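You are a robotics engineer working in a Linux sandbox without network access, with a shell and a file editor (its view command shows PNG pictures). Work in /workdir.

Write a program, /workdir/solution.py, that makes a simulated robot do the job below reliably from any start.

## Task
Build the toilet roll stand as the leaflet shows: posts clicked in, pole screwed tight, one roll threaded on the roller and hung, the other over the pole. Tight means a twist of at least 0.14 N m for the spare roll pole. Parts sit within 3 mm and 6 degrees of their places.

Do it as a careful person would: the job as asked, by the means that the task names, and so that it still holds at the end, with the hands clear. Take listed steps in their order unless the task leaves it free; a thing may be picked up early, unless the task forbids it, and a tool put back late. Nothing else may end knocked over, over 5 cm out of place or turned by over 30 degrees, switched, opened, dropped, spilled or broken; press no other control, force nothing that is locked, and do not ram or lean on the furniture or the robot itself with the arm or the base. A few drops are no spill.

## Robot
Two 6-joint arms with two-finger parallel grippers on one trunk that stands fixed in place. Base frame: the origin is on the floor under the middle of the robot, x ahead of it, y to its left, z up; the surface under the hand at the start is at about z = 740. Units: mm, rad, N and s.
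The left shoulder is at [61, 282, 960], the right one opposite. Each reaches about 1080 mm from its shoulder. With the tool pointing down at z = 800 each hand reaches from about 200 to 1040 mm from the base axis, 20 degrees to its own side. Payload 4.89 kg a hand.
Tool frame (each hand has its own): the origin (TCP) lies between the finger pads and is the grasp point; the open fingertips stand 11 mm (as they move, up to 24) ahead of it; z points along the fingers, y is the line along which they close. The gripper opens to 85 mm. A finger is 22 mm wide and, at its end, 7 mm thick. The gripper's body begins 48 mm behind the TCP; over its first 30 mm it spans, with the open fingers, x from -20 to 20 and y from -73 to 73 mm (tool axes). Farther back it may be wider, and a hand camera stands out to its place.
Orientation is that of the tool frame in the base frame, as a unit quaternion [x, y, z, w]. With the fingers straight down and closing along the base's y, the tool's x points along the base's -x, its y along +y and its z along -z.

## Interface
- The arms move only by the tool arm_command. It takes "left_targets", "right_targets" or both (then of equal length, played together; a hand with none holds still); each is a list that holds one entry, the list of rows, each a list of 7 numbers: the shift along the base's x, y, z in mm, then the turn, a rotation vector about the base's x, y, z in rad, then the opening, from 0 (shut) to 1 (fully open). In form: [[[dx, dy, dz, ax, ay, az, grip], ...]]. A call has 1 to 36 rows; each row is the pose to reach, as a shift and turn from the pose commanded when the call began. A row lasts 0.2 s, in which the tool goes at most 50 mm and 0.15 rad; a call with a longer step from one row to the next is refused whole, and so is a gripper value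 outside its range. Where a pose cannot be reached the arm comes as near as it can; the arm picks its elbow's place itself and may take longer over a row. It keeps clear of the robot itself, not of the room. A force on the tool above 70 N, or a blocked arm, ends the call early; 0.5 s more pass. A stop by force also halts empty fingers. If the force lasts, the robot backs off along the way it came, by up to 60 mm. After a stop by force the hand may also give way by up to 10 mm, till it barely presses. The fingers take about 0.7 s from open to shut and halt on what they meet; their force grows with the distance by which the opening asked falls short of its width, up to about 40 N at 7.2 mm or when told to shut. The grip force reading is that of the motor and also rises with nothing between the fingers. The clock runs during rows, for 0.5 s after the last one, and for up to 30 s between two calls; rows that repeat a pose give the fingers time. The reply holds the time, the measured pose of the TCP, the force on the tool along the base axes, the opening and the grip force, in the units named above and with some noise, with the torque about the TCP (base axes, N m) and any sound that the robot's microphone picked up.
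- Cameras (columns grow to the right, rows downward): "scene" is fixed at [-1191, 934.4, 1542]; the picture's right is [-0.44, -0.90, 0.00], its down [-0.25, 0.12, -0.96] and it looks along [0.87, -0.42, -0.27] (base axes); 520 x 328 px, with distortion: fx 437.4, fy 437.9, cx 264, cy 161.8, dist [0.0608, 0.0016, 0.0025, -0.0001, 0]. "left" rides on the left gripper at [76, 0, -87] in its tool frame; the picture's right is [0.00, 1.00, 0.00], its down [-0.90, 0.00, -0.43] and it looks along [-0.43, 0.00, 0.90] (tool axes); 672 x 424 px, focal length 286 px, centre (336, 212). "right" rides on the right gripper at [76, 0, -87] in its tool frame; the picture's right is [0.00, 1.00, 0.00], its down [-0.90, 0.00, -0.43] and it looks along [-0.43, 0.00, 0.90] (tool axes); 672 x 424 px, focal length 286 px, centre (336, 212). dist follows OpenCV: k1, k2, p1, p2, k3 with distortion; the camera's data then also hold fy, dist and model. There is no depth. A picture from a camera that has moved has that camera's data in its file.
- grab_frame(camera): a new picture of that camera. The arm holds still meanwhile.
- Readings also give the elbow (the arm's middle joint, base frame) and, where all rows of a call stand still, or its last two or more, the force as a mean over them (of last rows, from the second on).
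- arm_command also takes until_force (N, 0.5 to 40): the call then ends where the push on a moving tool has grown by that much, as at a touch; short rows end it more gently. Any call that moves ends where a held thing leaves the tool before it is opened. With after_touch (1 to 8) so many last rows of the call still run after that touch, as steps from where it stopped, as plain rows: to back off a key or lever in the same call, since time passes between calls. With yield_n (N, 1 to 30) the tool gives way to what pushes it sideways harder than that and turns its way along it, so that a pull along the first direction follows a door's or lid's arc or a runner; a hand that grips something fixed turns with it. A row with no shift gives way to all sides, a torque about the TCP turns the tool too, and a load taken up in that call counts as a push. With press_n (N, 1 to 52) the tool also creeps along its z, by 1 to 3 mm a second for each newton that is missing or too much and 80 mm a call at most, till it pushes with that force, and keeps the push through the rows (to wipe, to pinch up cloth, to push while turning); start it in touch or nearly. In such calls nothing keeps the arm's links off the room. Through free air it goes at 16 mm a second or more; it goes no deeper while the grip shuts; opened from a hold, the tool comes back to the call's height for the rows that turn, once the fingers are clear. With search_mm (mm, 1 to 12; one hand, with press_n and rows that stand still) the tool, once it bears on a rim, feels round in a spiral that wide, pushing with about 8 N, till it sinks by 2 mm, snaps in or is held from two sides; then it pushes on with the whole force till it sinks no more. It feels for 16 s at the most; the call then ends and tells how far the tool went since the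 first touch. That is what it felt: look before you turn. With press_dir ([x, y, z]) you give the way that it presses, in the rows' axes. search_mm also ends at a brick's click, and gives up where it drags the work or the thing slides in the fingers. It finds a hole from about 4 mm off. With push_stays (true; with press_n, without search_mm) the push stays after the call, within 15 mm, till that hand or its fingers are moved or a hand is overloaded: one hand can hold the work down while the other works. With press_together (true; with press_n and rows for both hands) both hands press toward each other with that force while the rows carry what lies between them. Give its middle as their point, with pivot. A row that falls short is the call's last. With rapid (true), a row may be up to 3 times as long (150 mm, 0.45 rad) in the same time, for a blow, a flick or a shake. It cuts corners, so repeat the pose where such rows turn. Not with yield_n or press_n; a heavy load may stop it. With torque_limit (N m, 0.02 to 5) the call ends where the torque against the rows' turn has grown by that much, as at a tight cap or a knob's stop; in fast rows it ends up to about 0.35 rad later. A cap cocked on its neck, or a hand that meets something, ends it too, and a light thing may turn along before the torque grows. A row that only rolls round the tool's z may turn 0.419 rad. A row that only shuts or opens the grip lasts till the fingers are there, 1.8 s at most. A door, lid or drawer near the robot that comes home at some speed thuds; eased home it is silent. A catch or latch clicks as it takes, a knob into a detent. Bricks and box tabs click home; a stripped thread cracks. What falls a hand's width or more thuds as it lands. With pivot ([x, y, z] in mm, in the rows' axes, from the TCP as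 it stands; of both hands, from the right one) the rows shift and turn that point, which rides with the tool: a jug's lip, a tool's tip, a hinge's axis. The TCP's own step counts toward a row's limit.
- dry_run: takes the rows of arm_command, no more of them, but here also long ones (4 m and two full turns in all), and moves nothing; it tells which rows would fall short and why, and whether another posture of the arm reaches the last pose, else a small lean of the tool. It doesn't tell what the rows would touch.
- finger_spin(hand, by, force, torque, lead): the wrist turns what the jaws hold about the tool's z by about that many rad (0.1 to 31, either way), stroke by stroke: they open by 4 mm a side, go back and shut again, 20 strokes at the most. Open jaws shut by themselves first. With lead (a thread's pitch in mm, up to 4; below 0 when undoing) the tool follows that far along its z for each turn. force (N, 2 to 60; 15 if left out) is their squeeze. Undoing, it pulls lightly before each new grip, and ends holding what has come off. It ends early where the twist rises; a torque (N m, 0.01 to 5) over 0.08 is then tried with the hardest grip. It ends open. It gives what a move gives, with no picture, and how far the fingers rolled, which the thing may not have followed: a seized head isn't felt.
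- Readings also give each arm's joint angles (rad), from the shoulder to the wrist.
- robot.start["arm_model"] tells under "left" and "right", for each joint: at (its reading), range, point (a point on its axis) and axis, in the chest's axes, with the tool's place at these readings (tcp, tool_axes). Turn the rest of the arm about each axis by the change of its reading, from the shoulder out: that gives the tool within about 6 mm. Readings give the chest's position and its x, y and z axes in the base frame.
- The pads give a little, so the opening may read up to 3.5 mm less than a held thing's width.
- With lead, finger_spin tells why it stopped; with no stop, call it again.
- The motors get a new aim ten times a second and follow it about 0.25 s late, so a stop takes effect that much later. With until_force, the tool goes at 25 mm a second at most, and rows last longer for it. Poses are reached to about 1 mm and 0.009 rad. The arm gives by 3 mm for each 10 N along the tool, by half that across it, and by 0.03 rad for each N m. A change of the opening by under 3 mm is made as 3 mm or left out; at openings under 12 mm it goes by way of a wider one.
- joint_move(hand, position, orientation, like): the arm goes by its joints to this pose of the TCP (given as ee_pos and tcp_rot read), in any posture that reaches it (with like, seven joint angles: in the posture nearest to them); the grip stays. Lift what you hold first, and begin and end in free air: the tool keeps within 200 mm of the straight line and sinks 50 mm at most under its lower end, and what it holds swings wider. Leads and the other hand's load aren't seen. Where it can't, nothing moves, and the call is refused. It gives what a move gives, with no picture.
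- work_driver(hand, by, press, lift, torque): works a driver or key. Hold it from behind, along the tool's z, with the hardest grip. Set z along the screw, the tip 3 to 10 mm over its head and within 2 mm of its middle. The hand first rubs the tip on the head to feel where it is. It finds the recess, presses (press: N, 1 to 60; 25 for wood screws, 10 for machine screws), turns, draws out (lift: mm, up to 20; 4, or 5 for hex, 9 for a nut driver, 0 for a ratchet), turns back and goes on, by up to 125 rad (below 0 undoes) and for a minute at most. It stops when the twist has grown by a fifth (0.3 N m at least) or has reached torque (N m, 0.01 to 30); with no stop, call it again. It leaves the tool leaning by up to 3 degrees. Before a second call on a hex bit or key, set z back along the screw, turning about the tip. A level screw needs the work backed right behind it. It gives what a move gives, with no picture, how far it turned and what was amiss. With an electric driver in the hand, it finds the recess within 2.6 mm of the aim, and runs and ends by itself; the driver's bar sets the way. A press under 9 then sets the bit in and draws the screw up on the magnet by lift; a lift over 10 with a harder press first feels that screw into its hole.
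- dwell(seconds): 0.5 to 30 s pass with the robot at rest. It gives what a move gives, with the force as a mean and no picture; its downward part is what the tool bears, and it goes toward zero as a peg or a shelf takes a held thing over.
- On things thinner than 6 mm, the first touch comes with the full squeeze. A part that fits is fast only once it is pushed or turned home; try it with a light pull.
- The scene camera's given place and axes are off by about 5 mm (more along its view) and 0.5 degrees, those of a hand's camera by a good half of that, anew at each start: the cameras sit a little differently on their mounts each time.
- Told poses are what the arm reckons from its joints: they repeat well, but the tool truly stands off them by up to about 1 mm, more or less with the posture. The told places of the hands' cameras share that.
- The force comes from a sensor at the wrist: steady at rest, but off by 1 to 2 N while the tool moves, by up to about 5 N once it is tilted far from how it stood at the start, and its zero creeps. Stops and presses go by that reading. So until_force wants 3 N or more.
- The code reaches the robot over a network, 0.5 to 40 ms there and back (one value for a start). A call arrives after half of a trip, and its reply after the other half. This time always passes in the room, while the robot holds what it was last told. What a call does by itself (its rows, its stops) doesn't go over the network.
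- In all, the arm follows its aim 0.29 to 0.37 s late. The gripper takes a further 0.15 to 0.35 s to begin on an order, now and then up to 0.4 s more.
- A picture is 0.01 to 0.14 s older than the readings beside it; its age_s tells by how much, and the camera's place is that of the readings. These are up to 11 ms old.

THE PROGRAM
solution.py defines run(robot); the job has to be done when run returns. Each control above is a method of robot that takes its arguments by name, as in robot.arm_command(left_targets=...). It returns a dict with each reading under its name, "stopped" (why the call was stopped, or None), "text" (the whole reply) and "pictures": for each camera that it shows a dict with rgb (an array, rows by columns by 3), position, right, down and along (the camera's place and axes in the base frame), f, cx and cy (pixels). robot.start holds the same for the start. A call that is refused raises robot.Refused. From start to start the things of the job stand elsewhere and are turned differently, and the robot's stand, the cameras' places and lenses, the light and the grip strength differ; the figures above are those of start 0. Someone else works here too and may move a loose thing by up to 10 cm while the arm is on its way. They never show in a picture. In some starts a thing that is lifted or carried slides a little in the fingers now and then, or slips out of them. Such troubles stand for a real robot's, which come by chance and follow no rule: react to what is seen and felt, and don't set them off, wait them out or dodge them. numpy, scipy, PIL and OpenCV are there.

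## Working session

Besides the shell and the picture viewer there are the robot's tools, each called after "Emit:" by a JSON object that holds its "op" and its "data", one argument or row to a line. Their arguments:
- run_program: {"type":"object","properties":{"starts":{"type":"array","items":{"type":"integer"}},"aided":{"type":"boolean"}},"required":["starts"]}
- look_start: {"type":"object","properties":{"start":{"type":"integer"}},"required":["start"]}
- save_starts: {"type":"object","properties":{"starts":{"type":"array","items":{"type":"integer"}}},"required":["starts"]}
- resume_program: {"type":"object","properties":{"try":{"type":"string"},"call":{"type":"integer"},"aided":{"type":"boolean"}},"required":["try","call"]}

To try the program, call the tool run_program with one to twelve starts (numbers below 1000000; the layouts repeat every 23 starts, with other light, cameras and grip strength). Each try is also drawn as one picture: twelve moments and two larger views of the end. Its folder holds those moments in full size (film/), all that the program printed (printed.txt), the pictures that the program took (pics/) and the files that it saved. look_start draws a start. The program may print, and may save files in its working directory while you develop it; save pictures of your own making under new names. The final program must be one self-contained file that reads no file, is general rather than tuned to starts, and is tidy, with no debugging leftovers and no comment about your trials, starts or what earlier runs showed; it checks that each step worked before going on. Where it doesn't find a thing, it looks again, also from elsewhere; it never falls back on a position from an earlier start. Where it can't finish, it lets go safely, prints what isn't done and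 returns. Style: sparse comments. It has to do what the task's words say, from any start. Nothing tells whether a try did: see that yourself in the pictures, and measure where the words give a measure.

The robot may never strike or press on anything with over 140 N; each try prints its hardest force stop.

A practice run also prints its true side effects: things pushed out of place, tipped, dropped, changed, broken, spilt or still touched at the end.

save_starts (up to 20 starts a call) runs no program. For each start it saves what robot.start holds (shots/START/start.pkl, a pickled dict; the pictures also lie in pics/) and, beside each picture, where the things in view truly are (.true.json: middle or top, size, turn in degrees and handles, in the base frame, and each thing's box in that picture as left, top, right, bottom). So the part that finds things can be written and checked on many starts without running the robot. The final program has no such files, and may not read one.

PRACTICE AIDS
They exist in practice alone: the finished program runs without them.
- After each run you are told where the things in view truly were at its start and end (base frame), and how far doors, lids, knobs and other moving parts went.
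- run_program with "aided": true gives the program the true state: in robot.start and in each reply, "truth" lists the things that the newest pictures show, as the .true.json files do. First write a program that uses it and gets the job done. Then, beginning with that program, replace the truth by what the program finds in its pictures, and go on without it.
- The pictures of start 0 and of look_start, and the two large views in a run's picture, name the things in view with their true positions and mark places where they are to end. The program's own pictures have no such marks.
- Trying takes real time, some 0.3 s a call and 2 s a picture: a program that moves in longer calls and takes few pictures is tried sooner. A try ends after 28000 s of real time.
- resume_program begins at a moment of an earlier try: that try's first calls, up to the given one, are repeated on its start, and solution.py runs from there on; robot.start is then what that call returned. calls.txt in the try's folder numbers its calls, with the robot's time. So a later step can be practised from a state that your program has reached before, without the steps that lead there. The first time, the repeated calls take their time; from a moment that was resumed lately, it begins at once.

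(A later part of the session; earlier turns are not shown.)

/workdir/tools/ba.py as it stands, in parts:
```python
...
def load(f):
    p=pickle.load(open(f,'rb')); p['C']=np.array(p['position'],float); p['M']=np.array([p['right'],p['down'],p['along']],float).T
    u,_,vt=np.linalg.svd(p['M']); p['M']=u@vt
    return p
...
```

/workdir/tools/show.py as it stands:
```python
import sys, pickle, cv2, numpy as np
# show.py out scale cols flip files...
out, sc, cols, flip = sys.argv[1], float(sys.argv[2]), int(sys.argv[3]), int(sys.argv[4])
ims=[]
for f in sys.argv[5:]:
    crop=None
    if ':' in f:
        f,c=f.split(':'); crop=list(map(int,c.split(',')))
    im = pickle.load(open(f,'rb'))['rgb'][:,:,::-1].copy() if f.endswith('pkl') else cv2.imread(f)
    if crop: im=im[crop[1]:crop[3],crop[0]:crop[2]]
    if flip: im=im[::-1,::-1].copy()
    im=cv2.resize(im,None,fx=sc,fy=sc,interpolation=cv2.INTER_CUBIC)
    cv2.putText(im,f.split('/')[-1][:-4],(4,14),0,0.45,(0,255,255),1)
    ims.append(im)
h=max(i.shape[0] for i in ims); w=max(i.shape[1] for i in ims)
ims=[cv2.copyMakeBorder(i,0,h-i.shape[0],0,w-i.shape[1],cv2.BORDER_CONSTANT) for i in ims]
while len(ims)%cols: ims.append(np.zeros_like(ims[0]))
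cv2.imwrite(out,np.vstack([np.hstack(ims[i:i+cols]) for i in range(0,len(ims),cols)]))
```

View /workdir/v/ov0.png

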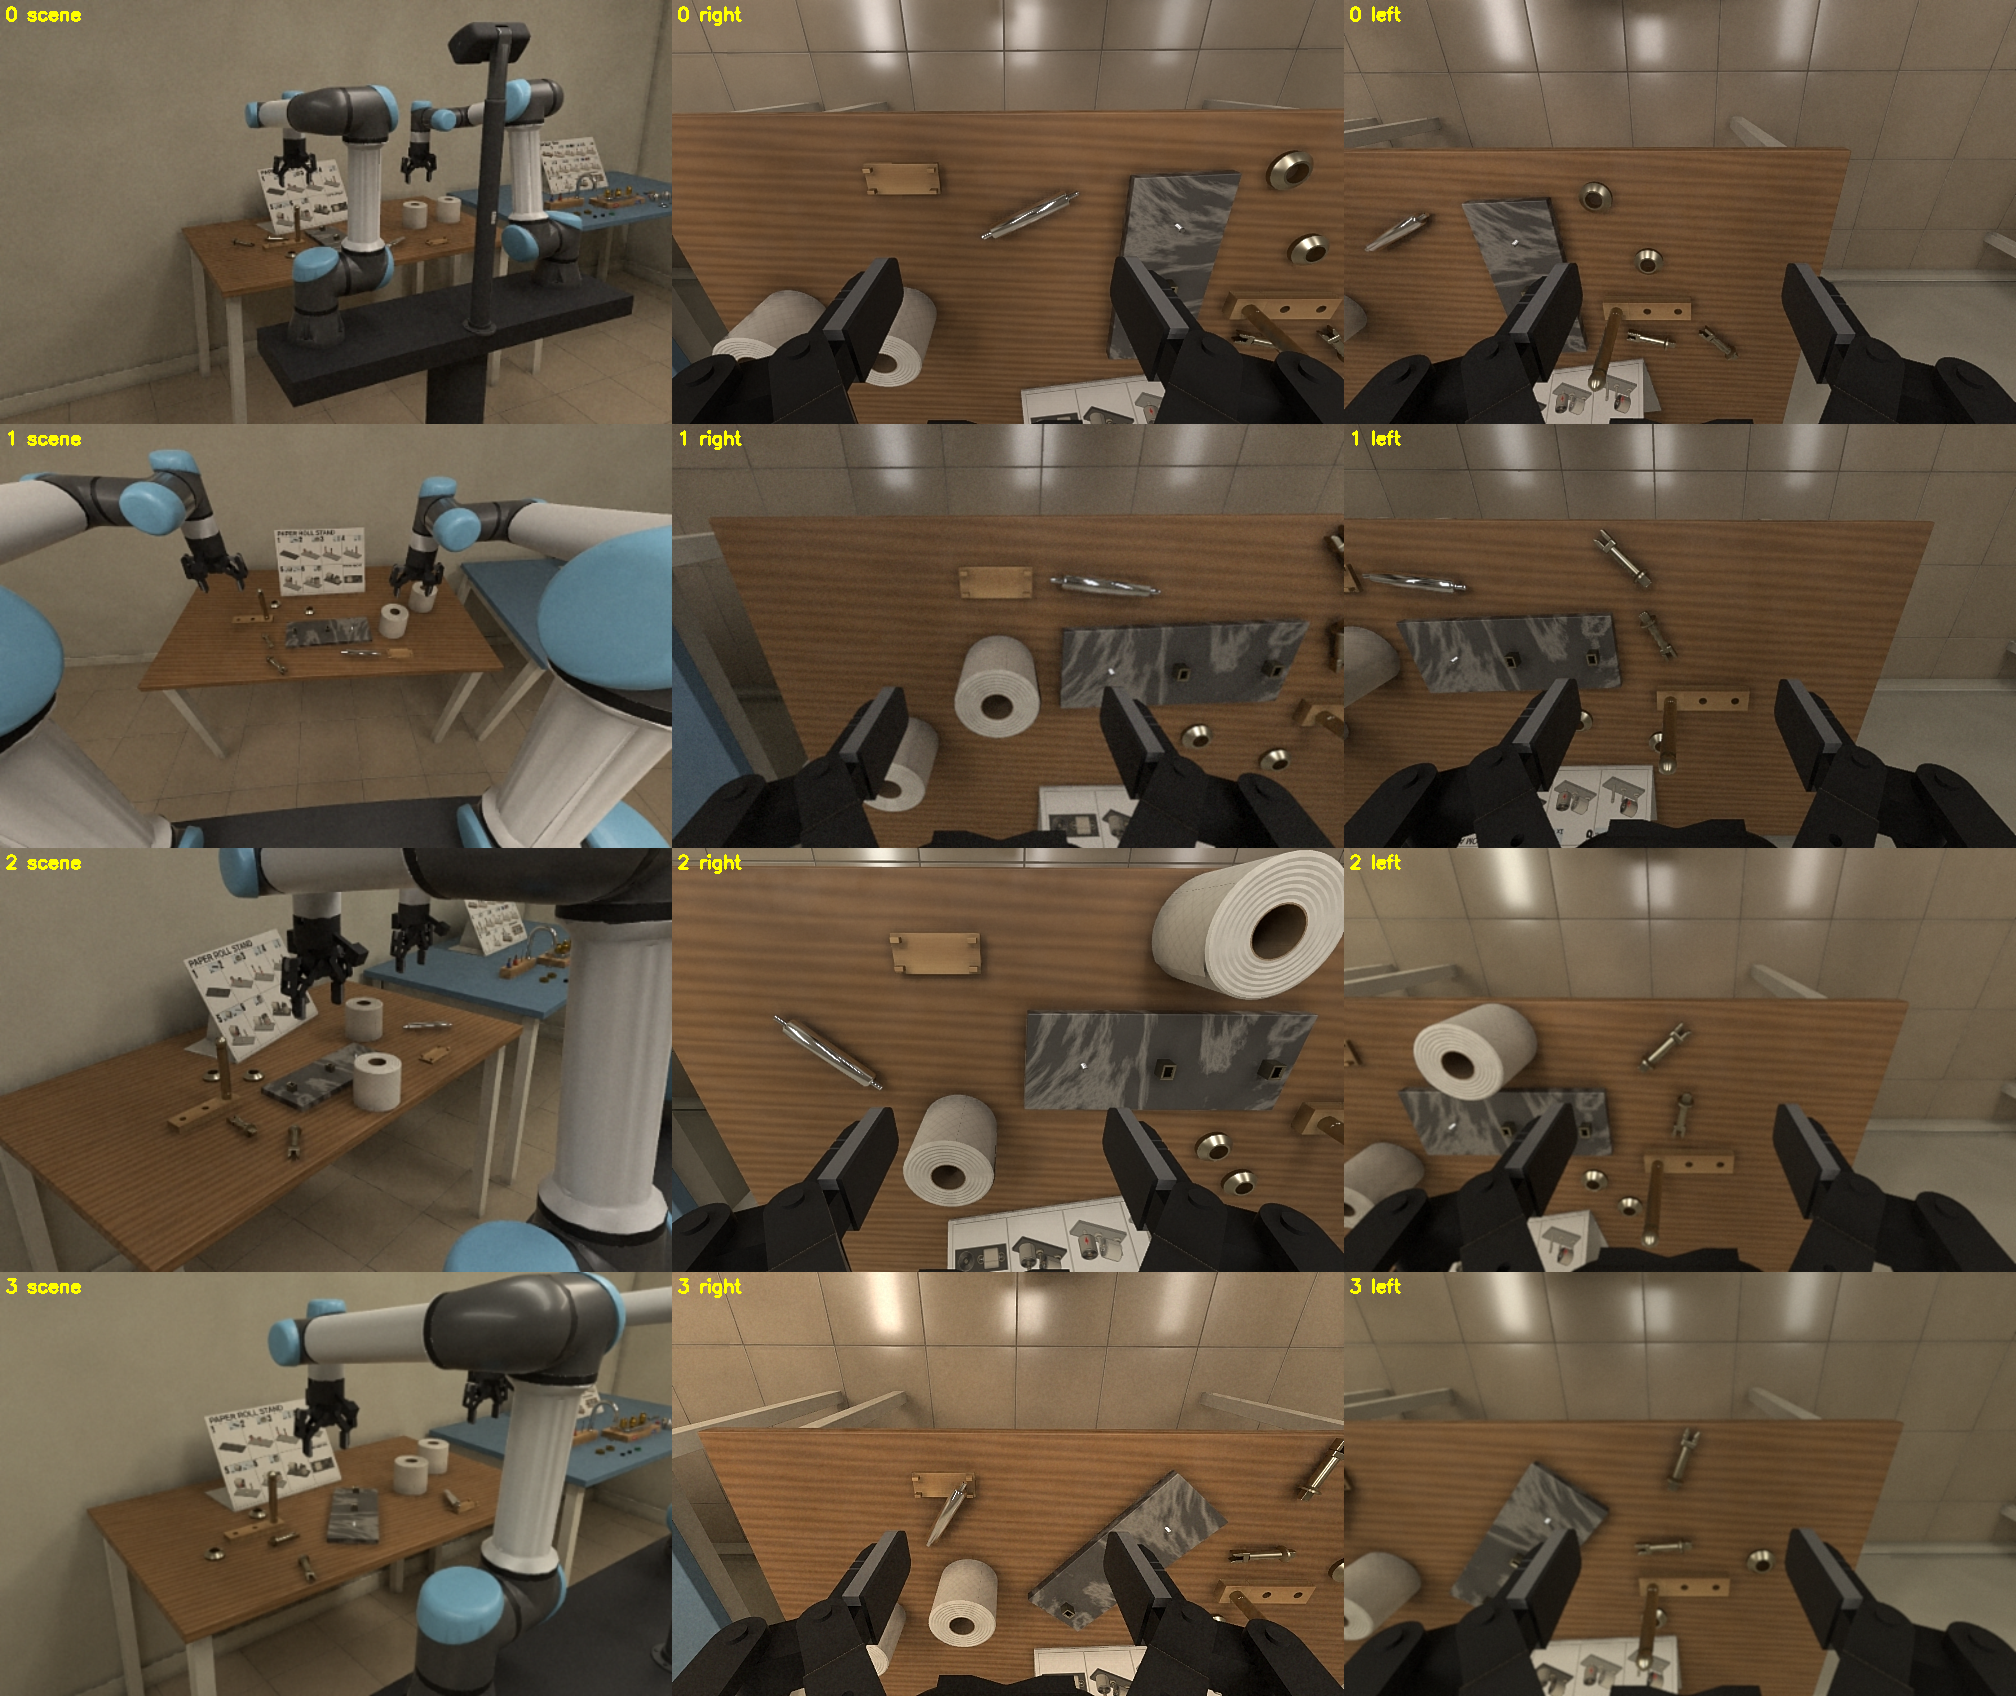

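```bash
cd /workdir
d=runs/005_start9; c=216,110,456,300; python3 tools/show.py v/a.png 2 4 0 $d/post0.pkl:$c $d/post1.pkl:$c $d/post3.pkl:$c $d/post6.pkl:$c $d/ros0.pkl:$c $d/ros1.pkl:$c $d/roller0.pkl:$c $d/roller1.pkl:$c $d/sock1.pkl:$c $d/sock2.pkl:$c $d/stud0.pkl:$c $d/stud1.pkl:$c $d/pole0.pkl:$c $d/pole1.pkl:$c $d/rest0.pkl:$c $d/roll0.pkl:$c
```

```text
(no output)
```

View /workdir/v/a.png

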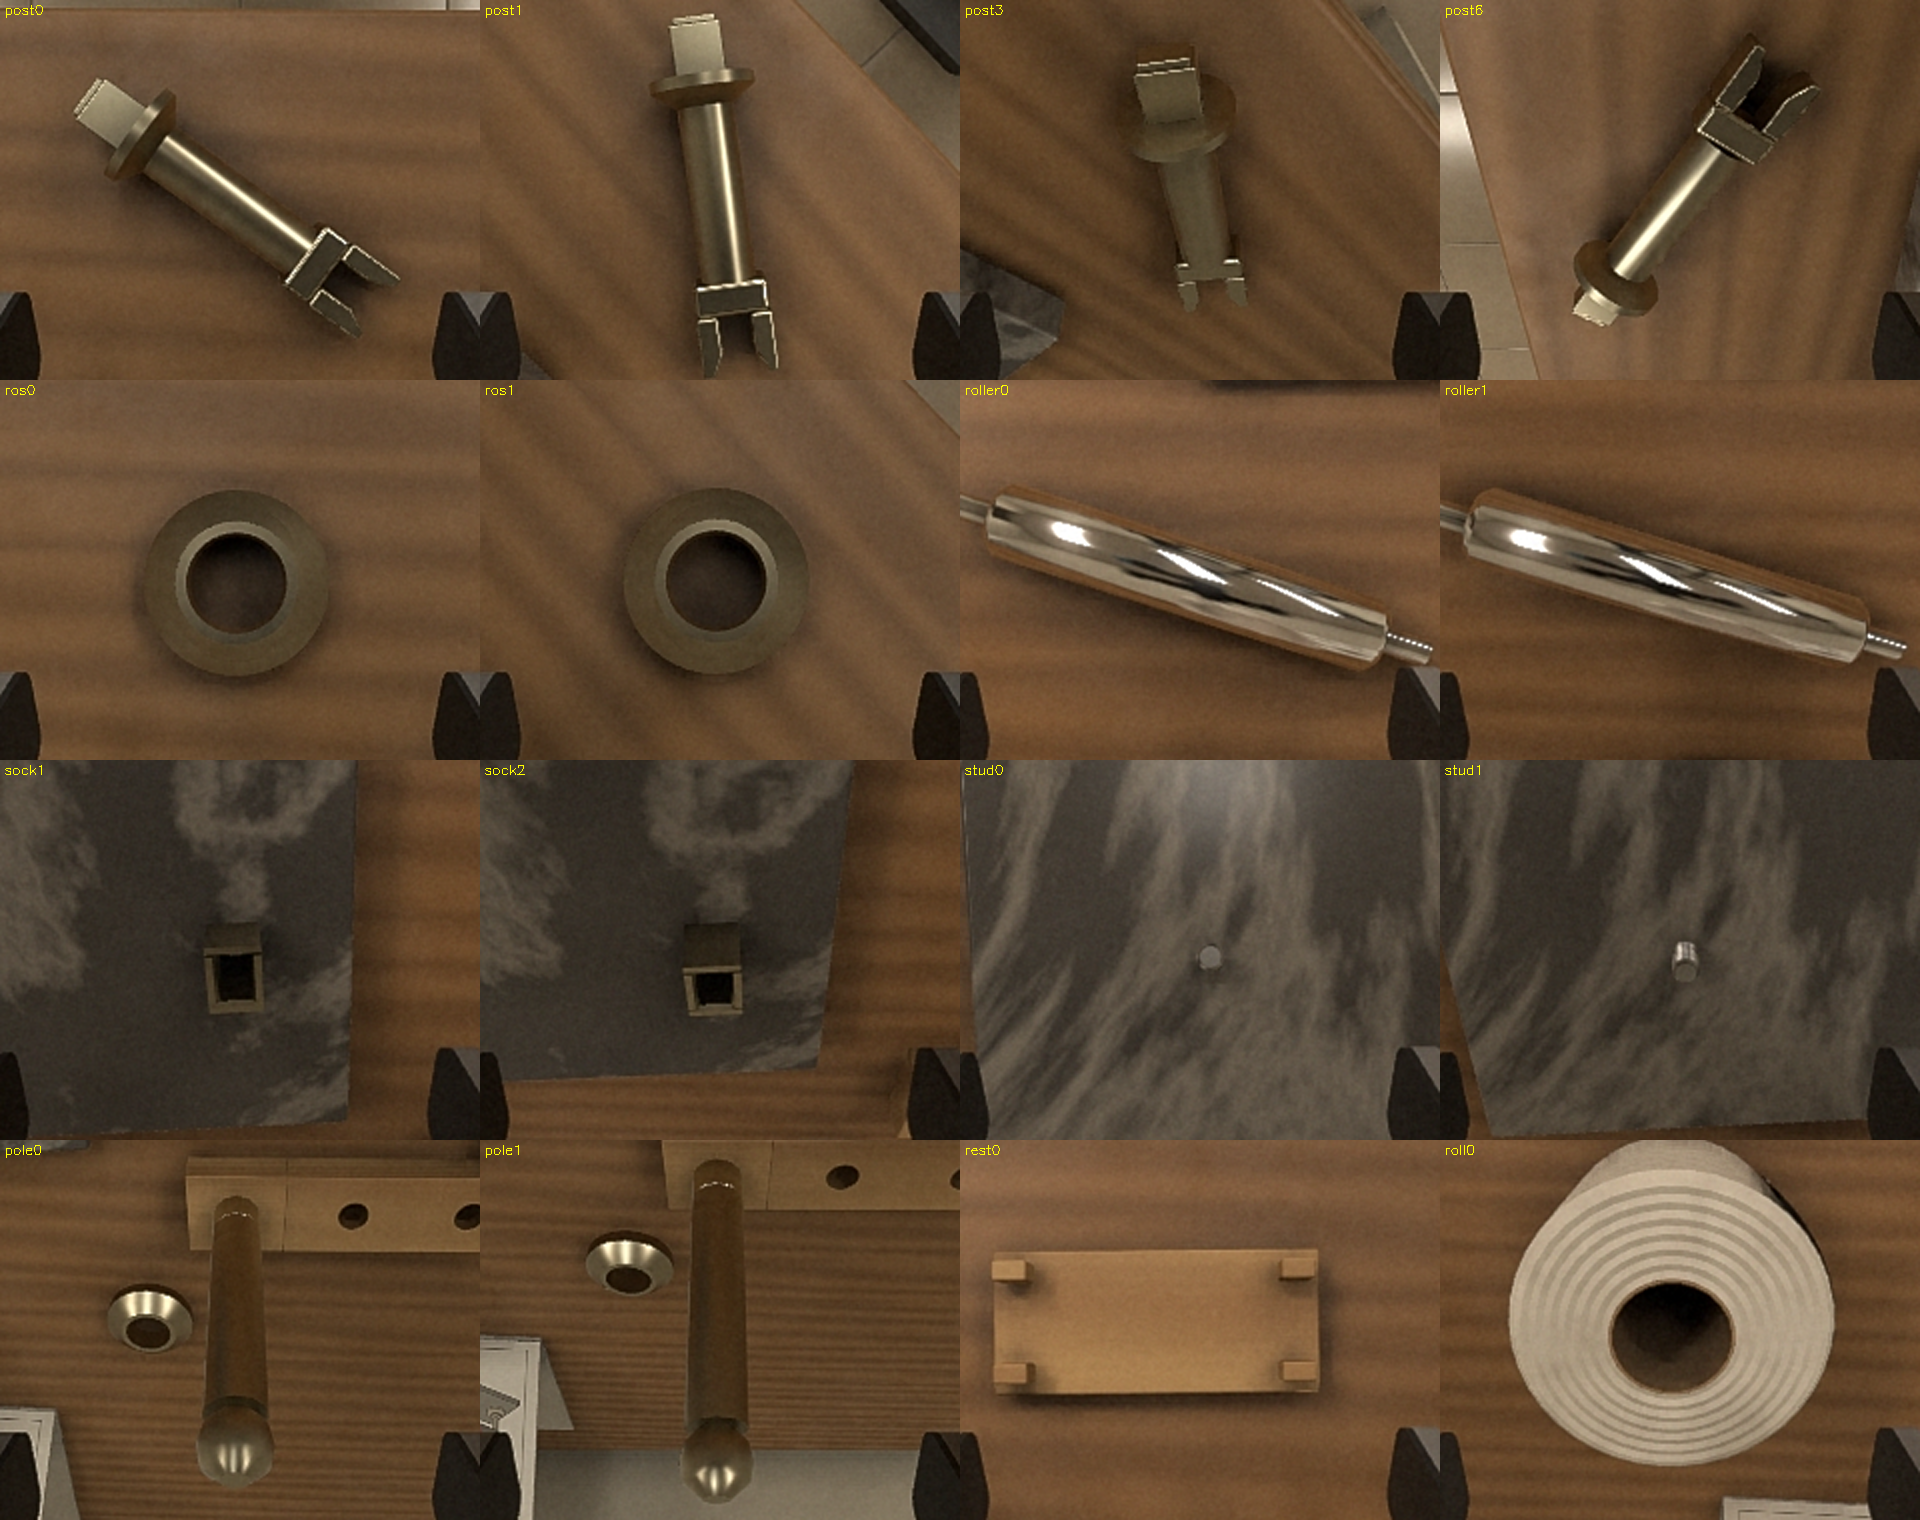

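```bash
cd /workdir; for r in 008 009 010; do echo == $r; sed -n '/^def run/,$p' runs/${r}_start17/solution.py; cut -c1-260 runs/${r}_start17/printed.txt; done
```

```text
== 008
def run(robot):
    b = Bot(robot); h = 'left'
    base = b.tell('base')[0]; bu = ax(np.radians(base['yaw'])); bc = np.array(base['centre'])
    b.move('right', [550, -450, 1050])
    for k, (sx, name) in enumerate(((0, 'a'), (-138, 'b'))):
        t = sorted([t for t in b.tell('cradle') if t['tilt'] > 45], key=lambda t: t['centre'][0])[0]
        c = np.array(t['centre']); uh = ax(np.radians(t['yaw'])); a6 = np.radians(6)
        u = uh * np.cos(a6) - Z * np.sin(a6); w = Z * np.cos(a6) + uh * np.sin(a6)
        P = np.c_[w, np.cross(u, w), u]
        al = np.radians(45)
        z = -(u * np.cos(al) + w * np.sin(al))
        R = frame(z, w)
        p = c + 3 * u - 7.5 * w + 11 * R[:, 0] - 24.5 * z
        print(p, ik(h, p, R))
        b.move(h, p + [0, 0, 170], R, grip=36)
        b.move(h, p + [0, 0, 40], R)
        b.shot(h, 'pre' + name)
        b.move(h, p, R, hold=1, tag='at')
        b.move(h, grip=0, tag='shut')
        b.shot(h, 'shut' + name)
        G, g = P.T @ b.R(h), P.T @ (b.pos(h) - c)
        b.by(h, [0, 0, 170], tag='lift'); b.dwell(2, h); b.shot(h, 'held' + name); b.tell('cradle')
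        Q = np.c_[-bu, np.cross(Z, -bu), Z]
        sock = np.r_[bc[:2], 778] + sx * bu
        p = sock + Z * (51 + 10) + Q @ g
        print(p, ik(h, p, Q @ G))
        b.move(h, p + Z * 100, Q @ G, tag='turned')
        b.move(h, p + Z * 10, Q @ G)
        b.move(h, p + [2 * k, 1.5 * k, 0], Q @ G, hold=2, tag='over'); b.tell('cradle'); b.shot(h, 'over' + name); print('want', sock + Z * 61)
        b.by(h, -Z * 30, step=1.5, until_force=5, tag='down'); b.tell('cradle'); b.shot(h, 'touch' + name)
        b.move(h, hold=5, press_n=20, search_mm=4, press_dir=[0, 0, -1], tag='search'); b.tell('cradle'); b.shot(h, 'in' + name)
        b.move(h, hold=10, press_n=45, press_dir=[0, 0, -1], tag='press'); b.tell('cradle'); b.shot(h, 'in2' + name)
        b.dwell(1, h)
        b.by(h, Z * 4, step=1, tag='pull'); b.tell('cradle')
        b.move(h, grip=40, tag='open')
        b.by(h, -b.R(h)[:, 2] * 60); b.tell('cradle'); b.shot(h, 'done' + name)
        b.by(h, Z * 100)
   TRUE stand base [843.0, 29.0, 759.0] 12.0 0
   TRUE cradle post [721.0, 189.0, 751.0] 75.0 96
   TRUE cradle post [610.0, 147.0, 751.0] 108.0 96
[605.58 160.62 767.19] [-0.11  0.73  0.    2.16  3.15  0.71  1.89]
at t 8.4 [605.2 160.4 767.3] err [-0.38 -0.22  0.11] [-0.05  0.06 -0.1 ] F [-2.3, -1.0, 0.6] T [0.13, -0.19, 0.34] w 36.3 0.1 
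shut t 9.9 [605.2 160.5 767.2] err [ 0.   0.1 -0.1] [ 0.04 -0.03  0.12] F [-2.4, -1.0, 0.6] T [0.11, -0.21, 0.35] w 16.1 44.9 
lift t 11.4 [605.7 160.7 937.4] err [0.5 0.2 0.2] [ 0.05 -0.1   0.13] F [-2.4, -1.0, -0.5] T [0.12, -0.16, 0.31] w 16.1 44.9 
dwell t 13.9 [605.7 160.6 937.2] err [0.5 0.1 0. ] [ 0.05 -0.1   0.13] F [-2.3, -1.0, -0.5] T [0.12, -0.16, 0.31] w 16.1 44.8 
   TRUE cradle post [721.0, 189.0, 751.0] 75.0 96
   TRUE cradle post [610.0, 147.0, 921.0] 110.0 96
[825.69  25.72 851.55] [0.44 0.94 0.   1.32 2.93 2.01 0.5 ]
turned t 18.0 [825.1  25.6 951.9] err [-0.59 -0.12  0.35] [-0.09  0.07  0.23] F [0.0, 0.2, -2.0] T [-0.02, -0.1, -0.06] w 16.1 44.8 
over t 20.5 [825.4  26.3 851.5] err [-0.29  0.58 -0.05] [-0.01 -0.03 -0.24] F [-0.1, 0.1, -1.9] T [0.01, -0.12, -0.06] w 16.1 45.3 
   TRUE cradle post [721.0, 189.0, 751.0] 75.0 96
   TRUE cradle post [842.0, 30.0, 839.0] -168.0 0
want [843.  29. 839.]
down t 25.3 [825.   25.3 826.6] err [-0.4 -1.   5.1] [ 0.16 -0.39  0.31] F [0.1, -0.1, -0.5] T [-0.02, -0.13, -0.07] w 16.1 44.5 ["stopped in row 20 (left hand): the force on the tool changed by as much as was asked; the commanded pose now lies on the row's li
   TRUE cradle post [721.0, 189.0, 751.0] 75.0 96
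   TRUE cradle post [842.0, 29.0, 814.0] -168.0 1
search t 42.6 [824.   27.3 825. ] err [-1.   2.  -1.6] [-0.81 -0.36 -1.86] F [-0.9, -9.4, 7.4] T [-0.31, -0.22, -0.19] w 16.1 44.5 ['the left tool went since the first touch: [-0.9, 1.9, -1.4]']
   TRUE cradle post [721.0, 189.0, 751.0] 75.0 96
   TRUE cradle post [841.0, 30.0, 814.0] -169.0 2
press t 45.5 [825.1  25.9 808.1] err [  1.1  -1.4 -16.9] [ 0.52 -1.71  0.04] F [-2.8, -9.1, 44.4] T [0.07, -0.54, -0.28] w 16.1 45.1 ['heard: snap']
   TRUE cradle post [721.0, 189.0, 751.0] 75.0 96
   TRUE cradle post [841.0, 28.0, 813.0] -168.0 0
dwell t 47.1 [825.1  25.9 808.1] err [0. 0. 0.] [ 0.01 -0.15  0.01] F [-2.9, -9.0, 44.1] T [0.07, -0.56, -0.28] w 16.1 44.8 
pull t 48.6 [825.2  25.9 808.1] err [ 0.1  0.  -4. ] [-0.12  0.14 -0.05] F [-2.0, -9.7, 37.6] T [0.01, -0.66, -0.3] w 16.1 44.3 
   TRUE cradle post [721.0, 189.0, 751.0] 75.0 96
   TRUE cradle post [841.0, 28.0, 813.0] -168.0 0
open t 50.9 [825.1  25.8 808.1] err [-0.1 -0.1  0. ] [ 0.25  0.02 -0.01] F [-0.3, 0.5, -0.9] T [-0.03, -0.13, -0.1] w 39.7 0.1 
   TRUE cradle post [721.0, 189.0, 751.0] 75.0 96
   TRUE cradle post [841.0, 28.0, 813.0] -168.0 0
   TRUE cradle post [721.0, 189.0, 751.0] 75.0 96
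   TRUE cradle post [841.0, 28.0, 813.0] -168.0 0
[724.71 202.83 767.19] [-0.14  0.88  0.    1.45  1.88  0.77  0.98]
at t 59.3 [724.4 202.7 767.4] err [-0.31 -0.13  0.21] [ 0.01 -0.12 -0.17] F [-2.7, -0.9, 1.7] T [0.21, -0.3, 0.35] w 35.6 0.1 
shut t 60.8 [724.4 202.8 767.2] err [ 0.   0.1 -0.2] [-0.04 -0.04  0.48] F [-2.8, -0.5, 1.9] T [0.24, -0.3, 0.35] w 16.1 44.5 
lift t 62.3 [724.5 202.7 937.4] err [ 0.1 -0.1  0.2] [0.12 0.09 0.04] F [-3.0, -0.9, 0.0] T [0.14, -0.29, 0.35] w 16.1 45.2 
dwell t 64.8 [724.6 202.6 937.2] err [ 0.2 -0.2  0. ] [ 0.15 -0.02 -0.01] F [-2.7, -0.9, 0.2] T [0.17, -0.27, 0.33] w 16.1 44.5 
   TRUE cradle post [721.0, 189.0, 922.0] 74.0 96
   TRUE cradle post [841.0, 28.0, 813.0] -168.0 0
[690.74  -3.07 851.44] [0.57 0.78 0.   1.65 3.05 2.09 0.61]
turned t 68.3 [690.3  -3.1 952.1] err [-0.44 -0.03  0.66] [-0.03 -0.15  0.11] F [0.1, 0.6, -2.1] T [-0.06, -0.1, -0.11] w 16.1 44.5 
over t 70.9 [692.5  -1.8 851.2] err [-0.24 -0.23 -0.24] [-0.05  0.11  0.11] F [0.2, 0.2, -1.8] T [-0.01, -0.07, -0.04] w 16.1 44.6 
   TRUE cradle post [709.0, 2.0, 838.0] -168.0 0
   TRUE cradle post [841.0, 28.0, 813.0] -168.0 0
want [708.02   0.31 839.  ]
down t 75.5 [692.4  -2.  827.1] err [-0.1 -0.2  5.9] [-0.22 -0.39  0.02] F [0.1, 0.2, 0.3] T [-0.02, -0.08, -0.05] w 16.1 45.1 ["stopped in row 20 (left hand): the force on the tool changed by as much as was asked; the commanded pose now lies on the row's line
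   TRUE cradle post [709.0, 1.0, 814.0] -168.0 2
   TRUE cradle post [841.0, 28.0, 813.0] -168.0 0
search t 92.8 [687.4  -1.4 825.2] err [-5.   0.6 -1.9] [-0.72 -2.23  0.49] F [13.1, -5.1, 5.8] T [-0.22, -0.42, -0.18] w 16.1 44.7 ['the left tool went since the first touch: [-5.0, 0.8, -1.9]']
   TRUE cradle post [704.0, 2.0, 814.0] -168.0 5
   TRUE cradle post [841.0, 28.0, 813.0] -168.0 0
press t 95.7 [676.   -5.1 796.6] err [-11.4  -3.7 -28.6] [ 0.67 -0.66 -0.48] F [-45.7, -4.6, 40.2] T [-0.13, -0.31, -0.25] w 0.0 23.3 ['heard: snap']
   TRUE cradle post [708.0, 1.0, 813.0] -168.0 0
   TRUE cradle post [841.0, 28.0, 813.0] -168.0 0
dwell t 97.2 [676.1  -4.6 796.1] err [ 0.1  0.5 -0.5] [-0.52  0.31  0.53] F [-21.0, -5.1, 29.7] T [0.01, -0.33, -0.14] w 0.0 35.0 
pull t 98.7 [675.8  -4.7 796.3] err [-0.3 -0.1 -3.8] [-0.04  0.36 -0.  ] F [-20.6, -6.6, 22.9] T [-0.08, -0.25, -0.11] w 0.0 34.7 
   TRUE cradle post [708.0, 1.0, 813.0] -168.0 0
   TRUE cradle post [841.0, 28.0, 813.0] -168.0 0
open t 101.5 [675.5  -4.8 796.5] err [-0.3 -0.1  0.2] [0. 0. 0.] F [0.4, 0.3, -1.0] T [-0.02, -0.09, -0.06] w 40.0 0.0 
   TRUE cradle post [708.0, 1.0, 813.0] -168.0 0
   TRUE cradle post [841.0, 28.0, 813.0] -168.0 0
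== 009
def run(robot):
    b = Bot(robot); h = 'left'
    b.move(h, [750, 28, 930], down(np.radians(-78)), grip=40)
    b.move(h, [841, 28, 900], down(np.radians(-78)))
    b.move(h, [841, 28, 835], hold=1, tag='at')
    b.move(h, grip=0, tag='shut')
    b.by(h, [-90, -5, 0], step=5, tag='drag')
    b.move(h, grip=40); b.by(h, Z * 120)
    base = b.tell('base')[0]; bu = ax(np.radians(base['yaw'])); bc = np.array(base['centre'])
    b.move(h, [880, 260, 960], down(), grip=50, tag='over pole')
    b.move(h, [880, 260, 907], down(), hold=1, tag='at pole')
    b.move(h, grip=0, tag='shut'); b.shot(h, 'pole')
    b.by(h, Z * 45, step=8, tag='lift'); b.dwell(2, h); b.tell('pole'); b.shot(h, 'pole2')
    s = bc + 100 * bu
    b.move(h, [s[0], s[1], 935], down(), step=20, hold=2, tag='over'); b.tell('pole'); b.shot(h, 'over')
    b.by(h, -Z * 35, step=1.5, until_force=5, tag='down'); b.tell('pole'); b.shot(h, 'touch')
    for i in range(4):
        b.last = robot.finger_spin(hand=h, by=6.28, force=30, torque=0.25, lead=1.5); b.say(h, 'spin'); b.tell('pole')
    b.shot(h, 'end')
    b.move(h, grip=50); b.by(h, Z * 60)
at t 109.7 [841.   28.  834.7] err [ 0.   0.  -0.3] [0. 0. 0.] F [0.1, 0.0, 0.1] T [0.0, -0.01, 0.02] w 40.0 0.0 
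shut t 110.9 [841.7  28.2 834.8] err [0.7 0.2 0.1] [ 0.02 -0.16 -0.  ] F [2.6, 0.3, 0.2] T [0.01, -0.08, 0.0] w 16.1 44.8 
drag t 115.4 [752.5  24.4 830.1] err [ 0.8  1.2 -4.7] [ 0.11 -0.23  0.16] F [8.0, 1.5, -4.6] T [0.04, -0.19, 0.02] w 16.1 44.6 
   TRUE stand base [754.0, 24.0, 759.0] 13.0 0
over pole t 121.1 [880.8 260.  959.9] err [ 0.8  0.  -0.1] [-0.34 -0.11  0.  ] F [0.1, -0.3, -0.2] T [0.04, -0.02, 0.01] w 49.6 0.0 
at pole t 122.4 [879.9 260.1 907. ] err [-0.1  0.1  0. ] [ 0.34 -0.23 -0.11] F [0.2, -0.3, 0.4] T [0.03, 0.01, 0.02] w 49.6 0.1 
shut t 123.8 [880.  260.  907.1] err [ 0.1 -0.1  0.1] [0. 0. 0.] F [0.3, -0.3, 0.6] T [0.07, 0.01, 0.02] w 26.4 44.7 
lift t 125.7 [879.6 260.  952.2] err [-0.4  0.   0.1] [0. 0. 0.] F [0.0, -0.3, -1.8] T [0.05, -0.01, -0.01] w 26.4 44.5 
dwell t 128.2 [879.7 260.  952. ] err [-0.3  0.  -0.1] [0. 0. 0.] F [0.0, -0.1, -1.8] T [0.01, -0.01, -0.01] w 26.4 44.9 
   TRUE spare roll pole [880.0, 260.0, 882.0] -90.0 0
over t 131.6 [851.1  46.2 934.9] err [-0.34 -0.3  -0.1 ] [-0.23  0.34 -0.11] F [0.3, 0.1, -1.3] T [-0.02, 0.05, 0.01] w 26.4 45.1 
   TRUE spare roll pole [851.0, 46.0, 865.0] -90.0 1
down t 134.8 [851.4  46.4 921.5] err [ 0.3  0.2 21.6] [ 0.11 -0.   -0.  ] F [0.0, -0.1, 1.1] T [0.04, -0.01, 0.02] w 26.4 45.0 ["stopped in row 14 (left hand): the force on the tool changed by as much as was asked; the commanded pose now lies on the row's line
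   TRUE spare roll pole [851.0, 46.0, 851.0] -90.0 1
spin t 165.0 [851.9  46.3 920.7] err [ 0.5 -0.1 -0.8] [0.   0.   0.46] F [0.0, -0.3, -0.4] T [0.04, 0.0, 0.02] w 39.1 0.0 ['fingers rolled: 6.283', 'strokes: 4']
   TRUE spare roll pole [852.0, 46.0, 842.0] -89.0 0
spin t 196.2 [852.6  46.3 919.9] err [ 1.2 -0.1 -1.6] [-0.23  0.23  1.15] F [-0.1, -0.5, 0.2] T [0.08, -0.03, 0.02] w 39.1 0.0 ['fingers rolled: 6.283', 'strokes: 4']
   TRUE spare roll pole [852.0, 46.0, 840.0] -89.0 0
spin t 228.8 [852.2  46.5 918.6] err [ 0.8  0.1 -2.9] [-0.22  0.35  1.6 ] F [-0.3, -0.4, -0.1] T [0.05, -0.05, 0.0] w 39.1 0.0 ['fingers rolled: 6.283', 'strokes: 4']
   TRUE spare roll pole [852.0, 46.0, 839.0] -88.0 0
spin t 261.8 [851.8  46.6 917.6] err [ 0.4  0.2 -3.9] [-0.11  0.23  1.6 ] F [0.1, 0.0, -0.1] T [0.01, 0.01, -0.01] w 39.1 0.1 ['fingers rolled: 6.283', 'strokes: 4']
   TRUE spare roll pole [852.0, 46.0, 838.0] -88.0 0
== 010
def run(robot):
    b = Bot(robot); h = 'left'
    b.move(h, [852, 46, 912], down(), hold=1)
    b.last = robot.finger_spin(hand=h, by=12, force=30, torque=0.25, lead=1.25); b.say(h, 'spin'); b.tell('pole')
    b.move(h, grip=50); b.by(h, Z * 30); b.move(h, [600, 300, 1000])
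    h = 'right'; Y = np.array([0, 1., 0])
    c = np.array([849, -411, 842.])
    p = c + Y * 36 + Z * (-25 + 23.5)
    b.move(h, p + Z * 60, down(), grip=48)
    b.move(h, p, down(), hold=1, tag='at')
    b.move(h, grip=0, tag='shut'); b.shot(h, 'rollgrip')
    g = b.R(h).T @ (c - Z * 51 - b.pos(h))
    b.by(h, Z * 90, tag='lift'); b.dwell(2, h); b.tell('roll')
    a = np.radians(72); R = rot([1, 0, 0], a) @ down()
    mid = np.array([760, -400, 740 + 54 * np.sin(a) + 51 * np.cos(a)])
    p = mid - R @ g; print(ik(h, p, R))
    b.move(h, p + Z * 30, R, tag='turned'); b.tell('roll')
    b.by(h, -Z * 40, step=2, until_force=4, tag='down'); b.tell('roll'); b.shot(h, 'lay0')
    b.move(h, b.pos(h) + R[:, 1] * 4, grip=48, tag='loosen'); b.tell('roll'); b.shot(h, 'lay1')
    b.by(h, -Z * 28 + Y * -2, step=3, tag='lower'); b.tell('roll'); b.shot(h, 'lay2')
    b.by(h, -R[:, 2] * 45, step=8, tag='out'); b.tell('roll'); b.shot(h, 'lay3')
    b.by(h, Z * 80); b.dwell(3, h); b.tell('roll')
spin t 301.0 [852.8  46.6 911.8] err [ 0.8  0.6 -0.2] [-0.57  0.    1.15] F [-0.3, -0.4, -0.1] T [0.07, -0.04, 0.0] w 40.0 0.0 ['fingers rolled: 2.985', 'strokes: 5', 'stopped: the twist at the wrist rose to the torque asked for']
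   TRUE spare roll pole [852.0, 46.0, 837.0] 103.0 0
at t 309.2 [ 848.9 -375.1  841.1] err [-0.1 -0.1  0.6] [ 0.    0.   -0.11] F [0.6, 0.0, 0.3] T [-0.01, 0.1, 0.01] w 48.0 0.1 
shut t 310.7 [ 848.9 -375.   841.6] err [0.  0.1 0.5] [0. 0. 0.] F [0.2, -0.2, 2.2] T [-0.03, 0.08, 0.0] w 34.1 44.5 
lift t 311.8 [ 848.7 -375.1  930.3] err [-0.2 -0.1 -1.3] [0.11 0.11 0.  ] F [0.4, 0.8, -1.0] T [-0.09, 0.07, -0.02] w 34.1 44.8 
dwell t 314.3 [ 848.9 -375.   931.1] err [ 0.   0.  -0.5] [ 0.11 -0.   -0.  ] F [0.4, 0.9, -1.3] T [-0.1, 0.08, -0.02] w 34.1 45.2 
   TRUE stand roller [817.0, -206.0, 751.0] 84.0 0
   TRUE fresh toilet roll [849.0, -411.0, 880.0] 23.0 0
   TRUE fresh toilet roll [959.0, -187.0, 791.0] -14.0 0
   TRUE spare roll pole [852.0, 46.0, 837.0] 103.0 0
[-0.52  0.92  0.    1.19  1.12  0.6  -1.08]
turned t 316.8 [ 759.9 -437.2  887. ] err [ 0.07 -0.2   0.01] [-0.3  -0.37 -0.27] F [0.4, -1.6, -2.7] T [0.2, -0.04, 0.06] w 34.1 44.5 
   TRUE stand roller [817.0, -206.0, 751.0] 84.0 0
   TRUE fresh toilet roll [761.0, -400.0, 837.0] 8.0 72
   TRUE fresh toilet roll [959.0, -187.0, 791.0] -14.0 0
   TRUE spare roll pole [852.0, 46.0, 837.0] 103.0 0
down t 321.5 [ 759.9 -437.6  850.2] err [ 0.  -0.4  3.2] [ 0.07 -0.07  0.09] F [0.3, -1.1, -0.5] T [0.24, -0.03, 0.11] w 34.1 44.8 ["stopped in row 20 (right hand): the force on the tool changed by as much as was asked; the commanded pose now lies on the row's
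   TRUE stand roller [817.0, -206.0, 751.0] 84.0 0
   TRUE fresh toilet roll [760.0, -400.0, 800.0] 8.0 72
   TRUE fresh toilet roll [959.0, -187.0, 791.0] -14.0 0
   TRUE spare roll pole [852.0, 46.0, 837.0] 103.0 0
loosen t 323.1 [ 759.7 -436.5  854.2] err [-0.2  -0.14  0.2 ] [0. 0. 0.] F [0.4, -1.4, -1.4] T [0.19, -0.04, 0.06] w 48.4 0.2 
   TRUE stand roller [817.0, -206.0, 751.0] 84.0 0
   TRUE fresh toilet roll [760.0, -407.0, 805.0] 6.0 77
   TRUE fresh toilet roll [959.0, -187.0, 791.0] -14.0 0
   TRUE spare roll pole [852.0, 46.0, 837.0] 103.0 0
lower t 325.8 [ 759.9 -439.2  827.5] err [ 0.2 -0.7  1.3] [ 0.25 -0.    0.  ] F [0.5, -2.5, 3.2] T [0.24, 0.0, 0.11] w 48.7 2.1 
   TRUE stand roller [817.0, -206.0, 751.0] 84.0 0
   TRUE fresh toilet roll [756.0, -416.0, 792.0] 4.0 90
   TRUE fresh toilet roll [959.0, -187.0, 791.0] -14.0 0
   TRUE spare roll pole [852.0, 46.0, 837.0] 103.0 0
out t 327.7 [ 759.5 -481.1  839.8] err [-0.4   0.9  -1.61] [-0.09 -0.   -0.  ] F [0.8, -1.0, -2.0] T [0.21, -0.02, 0.1] w 48.4 0.7 
   TRUE stand roller [817.0, -206.0, 751.0] 84.0 0
   TRUE fresh toilet roll [760.0, -459.0, 799.0] 4.0 84
   TRUE fresh toilet roll [959.0, -187.0, 791.0] -14.0 0
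   TRUE spare roll pole [852.0, 46.0, 837.0] 103.0 0
dwell t 332.3 [ 759.8 -480.9  919.9] err [0.3 0.2 0.1] [-0.16  0.   -0.  ] F [0.8, -0.9, -0.9] T [0.15, -0.03, 0.11] w 48.0 0.0 
   TRUE stand roller [817.0, -206.0, 751.0] 84.0 0
   TRUE fresh toilet roll [759.0, -435.0, 791.0] 24.0 0
   TRUE fresh toilet roll [959.0, -187.0, 791.0] -14.0 0
   TRUE spare roll pole [852.0, 46.0, 837.0] 103.0 0
```

```bash
cd /workdir; df -h . | tail -1; ls runs/012_start17/pics | head; cat runs/012_start17/pics/$(ls runs/012_start17/pics | grep json | head -1); echo; sed -n '/^def run/,$p' runs/007_start9/solution.py; cut -c1-220 runs/007_start9/printed.txt; python3 - <<'EOF'
import pickle
s=pickle.load(open('shots/0/start.pkl','rb'))
print(s.keys()); print(s['arm_model']['left']); print(s['text'])
EOF
```

```text
/dev/vda        252G  1.7G   80G   2% /
181_scene.json
181_scene.png
184_scene.json
184_scene.png
186_scene.json
186_scene.png
187_right.json
187_right.png
189_scene.json
189_scene.png
{"position": [-0.7, 0.1, 1509.2], "right": [0.0011, -1.0, 0.0], "down": [-0.6845, -0.0007, -0.729], "along": [0.729, 0.0008, -0.6845], "f": 190.6, "cx": 264.0, "cy": 161.8, "fy": 190.9, "dist": [0.0608, 0.0016, 0.0025, -0.0001, 0], "model": "radial", "age_s": 0.102}
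def run(robot):
    b = Bot(robot); h = 'left'
    base = b.tell('base')[0]; bu = ax(np.radians(base['yaw'])); bc = np.array(base['centre'])
    t = [t for t in b.tell('cradle') if t['centre'][0] < 700][0]
    c = np.array(t['centre']); uh = ax(np.radians(t['yaw'])); a6 = np.radians(6)
    u = uh * np.cos(a6) - Z * np.sin(a6); w = Z * np.cos(a6) + uh * np.sin(a6)
    P = np.c_[w, np.cross(u, w), u]
    al = np.radians(45)
    z = -(u * np.cos(al) + w * np.sin(al))
    R = frame(z, w)
    p = c + 3 * u - 7.5 * w + 11 * R[:, 0] - 24.5 * z
    print(p, ik(h, p, R))
    b.move(h, p + [0, 0, 90], R, grip=40)
    b.shot(h, 'pre')
    b.move(h, p, hold=1, tag='at')
    b.move(h, grip=0, tag='shut')
    b.shot(h, 'shut')
    G, g = P.T @ b.R(h), P.T @ (b.pos(h) - c)
    b.by(h, [0, 0, 130], tag='lift'); b.dwell(2, h); b.shot(h, 'held'); b.tell('cradle')
    Q = np.c_[-bu, np.cross(Z, -bu), Z]
    sock = np.r_[bc[:2], 778]
    p = sock + Z * (51 + 10) + Q @ g
    print(p, ik(h, p, Q @ G))
    b.move(h, p + Z * 50, Q @ G, tag='turned')
    b.move(h, p, hold=2, tag='over'); b.tell('cradle'); b.shot(h, 'over'); print('want', sock + Z * 61)
    b.move(h, p - Z * 30, step=1.5, until_force=5, tag='down'); b.tell('cradle'); b.shot(h, 'touch')
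    b.move(h, hold=5, press_n=20, search_mm=4, press_dir=[0, 0, -1], tag='search'); b.tell('cradle'); b.shot(h, 'in')
    b.move(h, hold=10, press_n=45, press_dir=[0, 0, -1], tag='press'); b.tell('cradle'); b.shot(h, 'in2')
    b.by(h, Z * 4, step=1, until_force=6, tag='pull'); b.tell('cradle')
    b.move(h, grip=40, tag='open')
    b.by(h, -b.R(h)[:, 2] * 60); b.tell('cradle'); b.shot(h, 'done')
    b.by(h, Z * 100)
    b.move(h, [800, 100, 1000], down())
    b.move(h, [880, 60, 960], grip=50, tag='over pole')
    b.move(h, [880, 60, 880], hold=1, tag='at pole')
    b.move(h, grip=0, tag='shut'); b.shot(h, 'pole')
    b.by(h, Z * 30, step=5, tag='lift'); b.dwell(2, h); b.tell('pole'); b.shot(h, 'pole2')
   TRUE stand base [711.0, -190.0, 759.0] -87.0 0
   TRUE cradle post [854.0, 233.0, 751.0] -110.0 96
   TRUE cradle post [623.0, -20.0, 751.0] 59.0 96
[630.37  -7.73 767.19] [0.19 0.89 0.   1.44 1.93 0.75 1.05]
at t 82.0 [633.5 -10.1 780.6] err [ 3.13 -2.37 13.41] [-2.01 -1.07  0.03] F [-3.4, -4.8, 36.1] T [-1.03, -0.37, -0.05] w 41.6 3.6 
shut t 83.6 [638.   -8.4 782.9] err [ 7.63 -0.67 15.71] [-2.11 -1.01  0.49] F [11.7, -4.0, 38.0] T [-0.76, -0.08, 0.08] w 0.0 30.3 
lift t 84.9 [630.4  -7.8 897.6] err [ 0.03 -0.07  0.41] [-0.05  0.04 -0.02] F [0.3, 0.3, -0.5] T [-0.11, 0.01, -0.07] w 0.0 30.7 
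dwell t 87.5 [630.5  -7.8 897.5] err [ 0.13 -0.07  0.31] [-0.24  0.17 -0.02] F [0.6, 0.6, -0.5] T [-0.13, 0.04, -0.09] w 0.0 30.8 
   TRUE cradle post [854.0, 233.0, 751.0] -110.0 96
   TRUE cradle post [623.0, -20.0, 751.0] 59.0 96
[ 702.37 -156.83  853.24] [ 0.39  0.91  0.    1.28  2.55  0.88 -1.03]
turned t 92.2 [ 702.8 -156.7  903.3] err [0.43 0.13 0.06] [ 0.13  0.31 -0.12] F [-0.1, 0.4, 0.1] T [-0.07, -0.02, -0.01] w 0.0 30.5 
over t 93.7 [ 703.2 -156.6  853.5] err [0.83 0.23 0.26] [0.13 0.37 0.03] F [0.8, -0.1, -0.4] T [-0.07, 0.07, -0.09] w 0.0 30.8 
   TRUE cradle post [854.0, 233.0, 751.0] -110.0 96
   TRUE cradle post [623.0, -20.0, 751.0] 59.0 96
want [ 711. -190.  839.]
down t 98.5 [ 702.8 -156.6  823.2] err [ 0.43  0.23 -0.04] [0.13 0.37 0.03] F [-0.4, 0.0, -0.3] T [-0.05, -0.06, 0.03] w 0.0 30.6 
   TRUE cradle post [854.0, 233.0, 751.0] -110.0 96
   TRUE cradle post [623.0, -20.0, 751.0] 59.0 96
search t 118.0 [ 703.1 -155.7  784.3] err [  0.73   1.13 -38.94] [-0.3  -0.1   0.39] F [1.8, 4.0, 7.4] T [-0.06, -0.03, -0.03] w 0.0 30.6 ['the left tool went since the first touch: [0.1, 0.7, -3.1]']
   TRUE cradle post [854.0, 233.0, 751.0] -110.0 96
   TRUE cradle post [623.0, -20.0, 751.0] 59.0 96
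press t 121.0 [ 703.1 -155.2  784.1] err [ 0.   0.5 -0.2] [-1.38 -0.23 -0.09] F [-7.6, 7.2, 44.3] T [-0.26, 0.3, 0.03] w 0.0 33.0 
   TRUE cradle post [854.0, 233.0, 751.0] -110.0 96
   TRUE cradle post [623.0, -20.0, 751.0] 59.0 96
pull t 122.5 [ 703.1 -155.3  784.1] err [ 0.  -0.1 -4. ] [ 0.33 -0.03 -0.07] F [-6.1, 6.4, 37.0] T [-0.22, 0.22, 0.05] w 0.0 33.0 
   TRUE cradle post [854.0, 233.0, 751.0] -110.0 96
   TRUE cradle post [623.0, -20.0, 751.0] 59.0 96
open t 124.9 [ 703.8 -155.   784.2] err [ 0.7  0.2 -3.9] [ 0.07  0.08 -0.03] F [0.5, -0.4, 0.1] T [0.0, 0.04, -0.06] w 40.0 0.1 
   TRUE cradle post [854.0, 233.0, 751.0] -110.0 96
   TRUE cradle post [623.0, -20.0, 751.0] 59.0 96
over pole t 132.1 [877.   58.9 934.3] err [ -3.   -1.1 -25.7] [-0.23  1.15  0.34] F [0.2, -0.2, -0.8] T [0.05, 0.03, 0.0] w 50.0 0.1 
at pole t 133.3 [879.3  58.4 865.2] err [ -0.7  -1.6 -14.8] [-0.23  0.8   0.46] F [-0.9, 0.0, 14.4] T [0.05, -0.07, 0.0] w 50.0 0.0 
shut t 135.4 [879.   59.1 865.4] err [ -1.   -0.9 -14.6] [-0.11  0.69  0.34] F [0.2, 1.4, 14.4] T [0.21, 0.05, 0.01] w 27.3 41.1 
lift t 137.4 [878.3  57.8 886.1] err [ -1.7  -2.2 -23.9] [-0.23  1.26  0.34] F [0.0, -0.4, -2.1] T [0.06, 0.0, -0.02] w 27.3 41.6 
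dwell t 139.9 [878.3  57.8 886.1] err [ -1.7  -2.2 -23.9] [-0.23  1.26  0.34] F [0.5, -0.9, -2.6] T [0.13, 0.07, -0.02] w 27.3 41.3 
   TRUE spare roll pole [879.0, 58.0, 858.0] -90.0 1
dict_keys(['stopped', 'text', 'time_s', 'left_ee_pos', 'left_tcp_rot', 'left_contact_force', 'left_wrist_torque', 'left_grip_width', 'left_grip_force', 'left_joint angles', 'left_elbow', 'right_ee_pos', 'right_tcp_rot', 'right_contact_force', 'right_wrist_torque', 'right_grip_width', 'right_grip_force', 'right_joint angles', 'right_elbow', 'chest position', 'chest axes', 'pictures', 'arm_model'])
{'at': [-0.00471, -0.01361, 0.0, 1.70519, 1.69192, 1.5708, -0.00506], 'range': [[-2.96706, 2.96706], [-1.65806, 1.95477], [0.0, 0.0], [0.03491, 2.86234], [-1.15192, 4.76475], [-2.96706, 2.96706], [-3.05433, 3.05433]], 'point': [[60.0, 420.0, 0.0], [60.6, 282.0, 0.0], [60.6, 282.0, 0.0], [54.3, 413.0, 425.0], [443.4, 414.8, 377.7], [444.0, 287.8, 377.7], [544.0, 288.3, 277.8]], 'axis': [[0.0, 0.0, -1.0], [-0.0047, 1.0, 0.0], [0.0, 0.0, 0.0], [-0.0047, 1.0, 0.0], [0.0047, -1.0, 0.0], [1.0, 0.0047, 0.0004], [-0.0004, 0.0001, 1.0]], 'slides': [False, False, False, False, False, False, False], 'tcp': [544.1, 288.2, 135.7], 'tool_axes': [[-1.0, 0.0004, -0.0004], [0.0004, 1.0, -0.0001], [0.0004, -0.0001, -1.0]]}
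time_s: 0.0
left_ee_pos: [544.2, 287.9, 1095.6]
left_tcp_rot: [0.0, 1.0, 0.0, 0.0]
left_contact_force: [0.0, 0.0, 0.0]
left_wrist_torque: [0.0, 0.0, 0.0]
left_grip_width: 85.3
left_grip_force: 0.1
left_joint angles: [-0.005, -0.014, 0.0, 1.705, 1.691, 1.571, -0.005]
left_elbow: [54.2, 412.9, 1385.1]
right_ee_pos: [601.7, -237.6, 1036.7]
right_tcp_rot: [0.001, 1.0, 0.0, 0.0]
right_contact_force: [0.0, 0.0, 0.0]
right_wrist_torque: [0.0, 0.0, 0.0]
right_grip_width: 85.3
right_grip_force: 0.1
right_joint angles: [0.089, 0.182, 0.0, 1.646, 1.826, 1.571, 0.091]
right_elbow: [135.9, -405.9, 1377.9]
chest position: [-0.1, -0.1, 960.0]
chest axes: [[1.0, -0.0004, 0.0], [0.0004, 1.0, 0.0], [0.0, 0.0, 1.0]]
```

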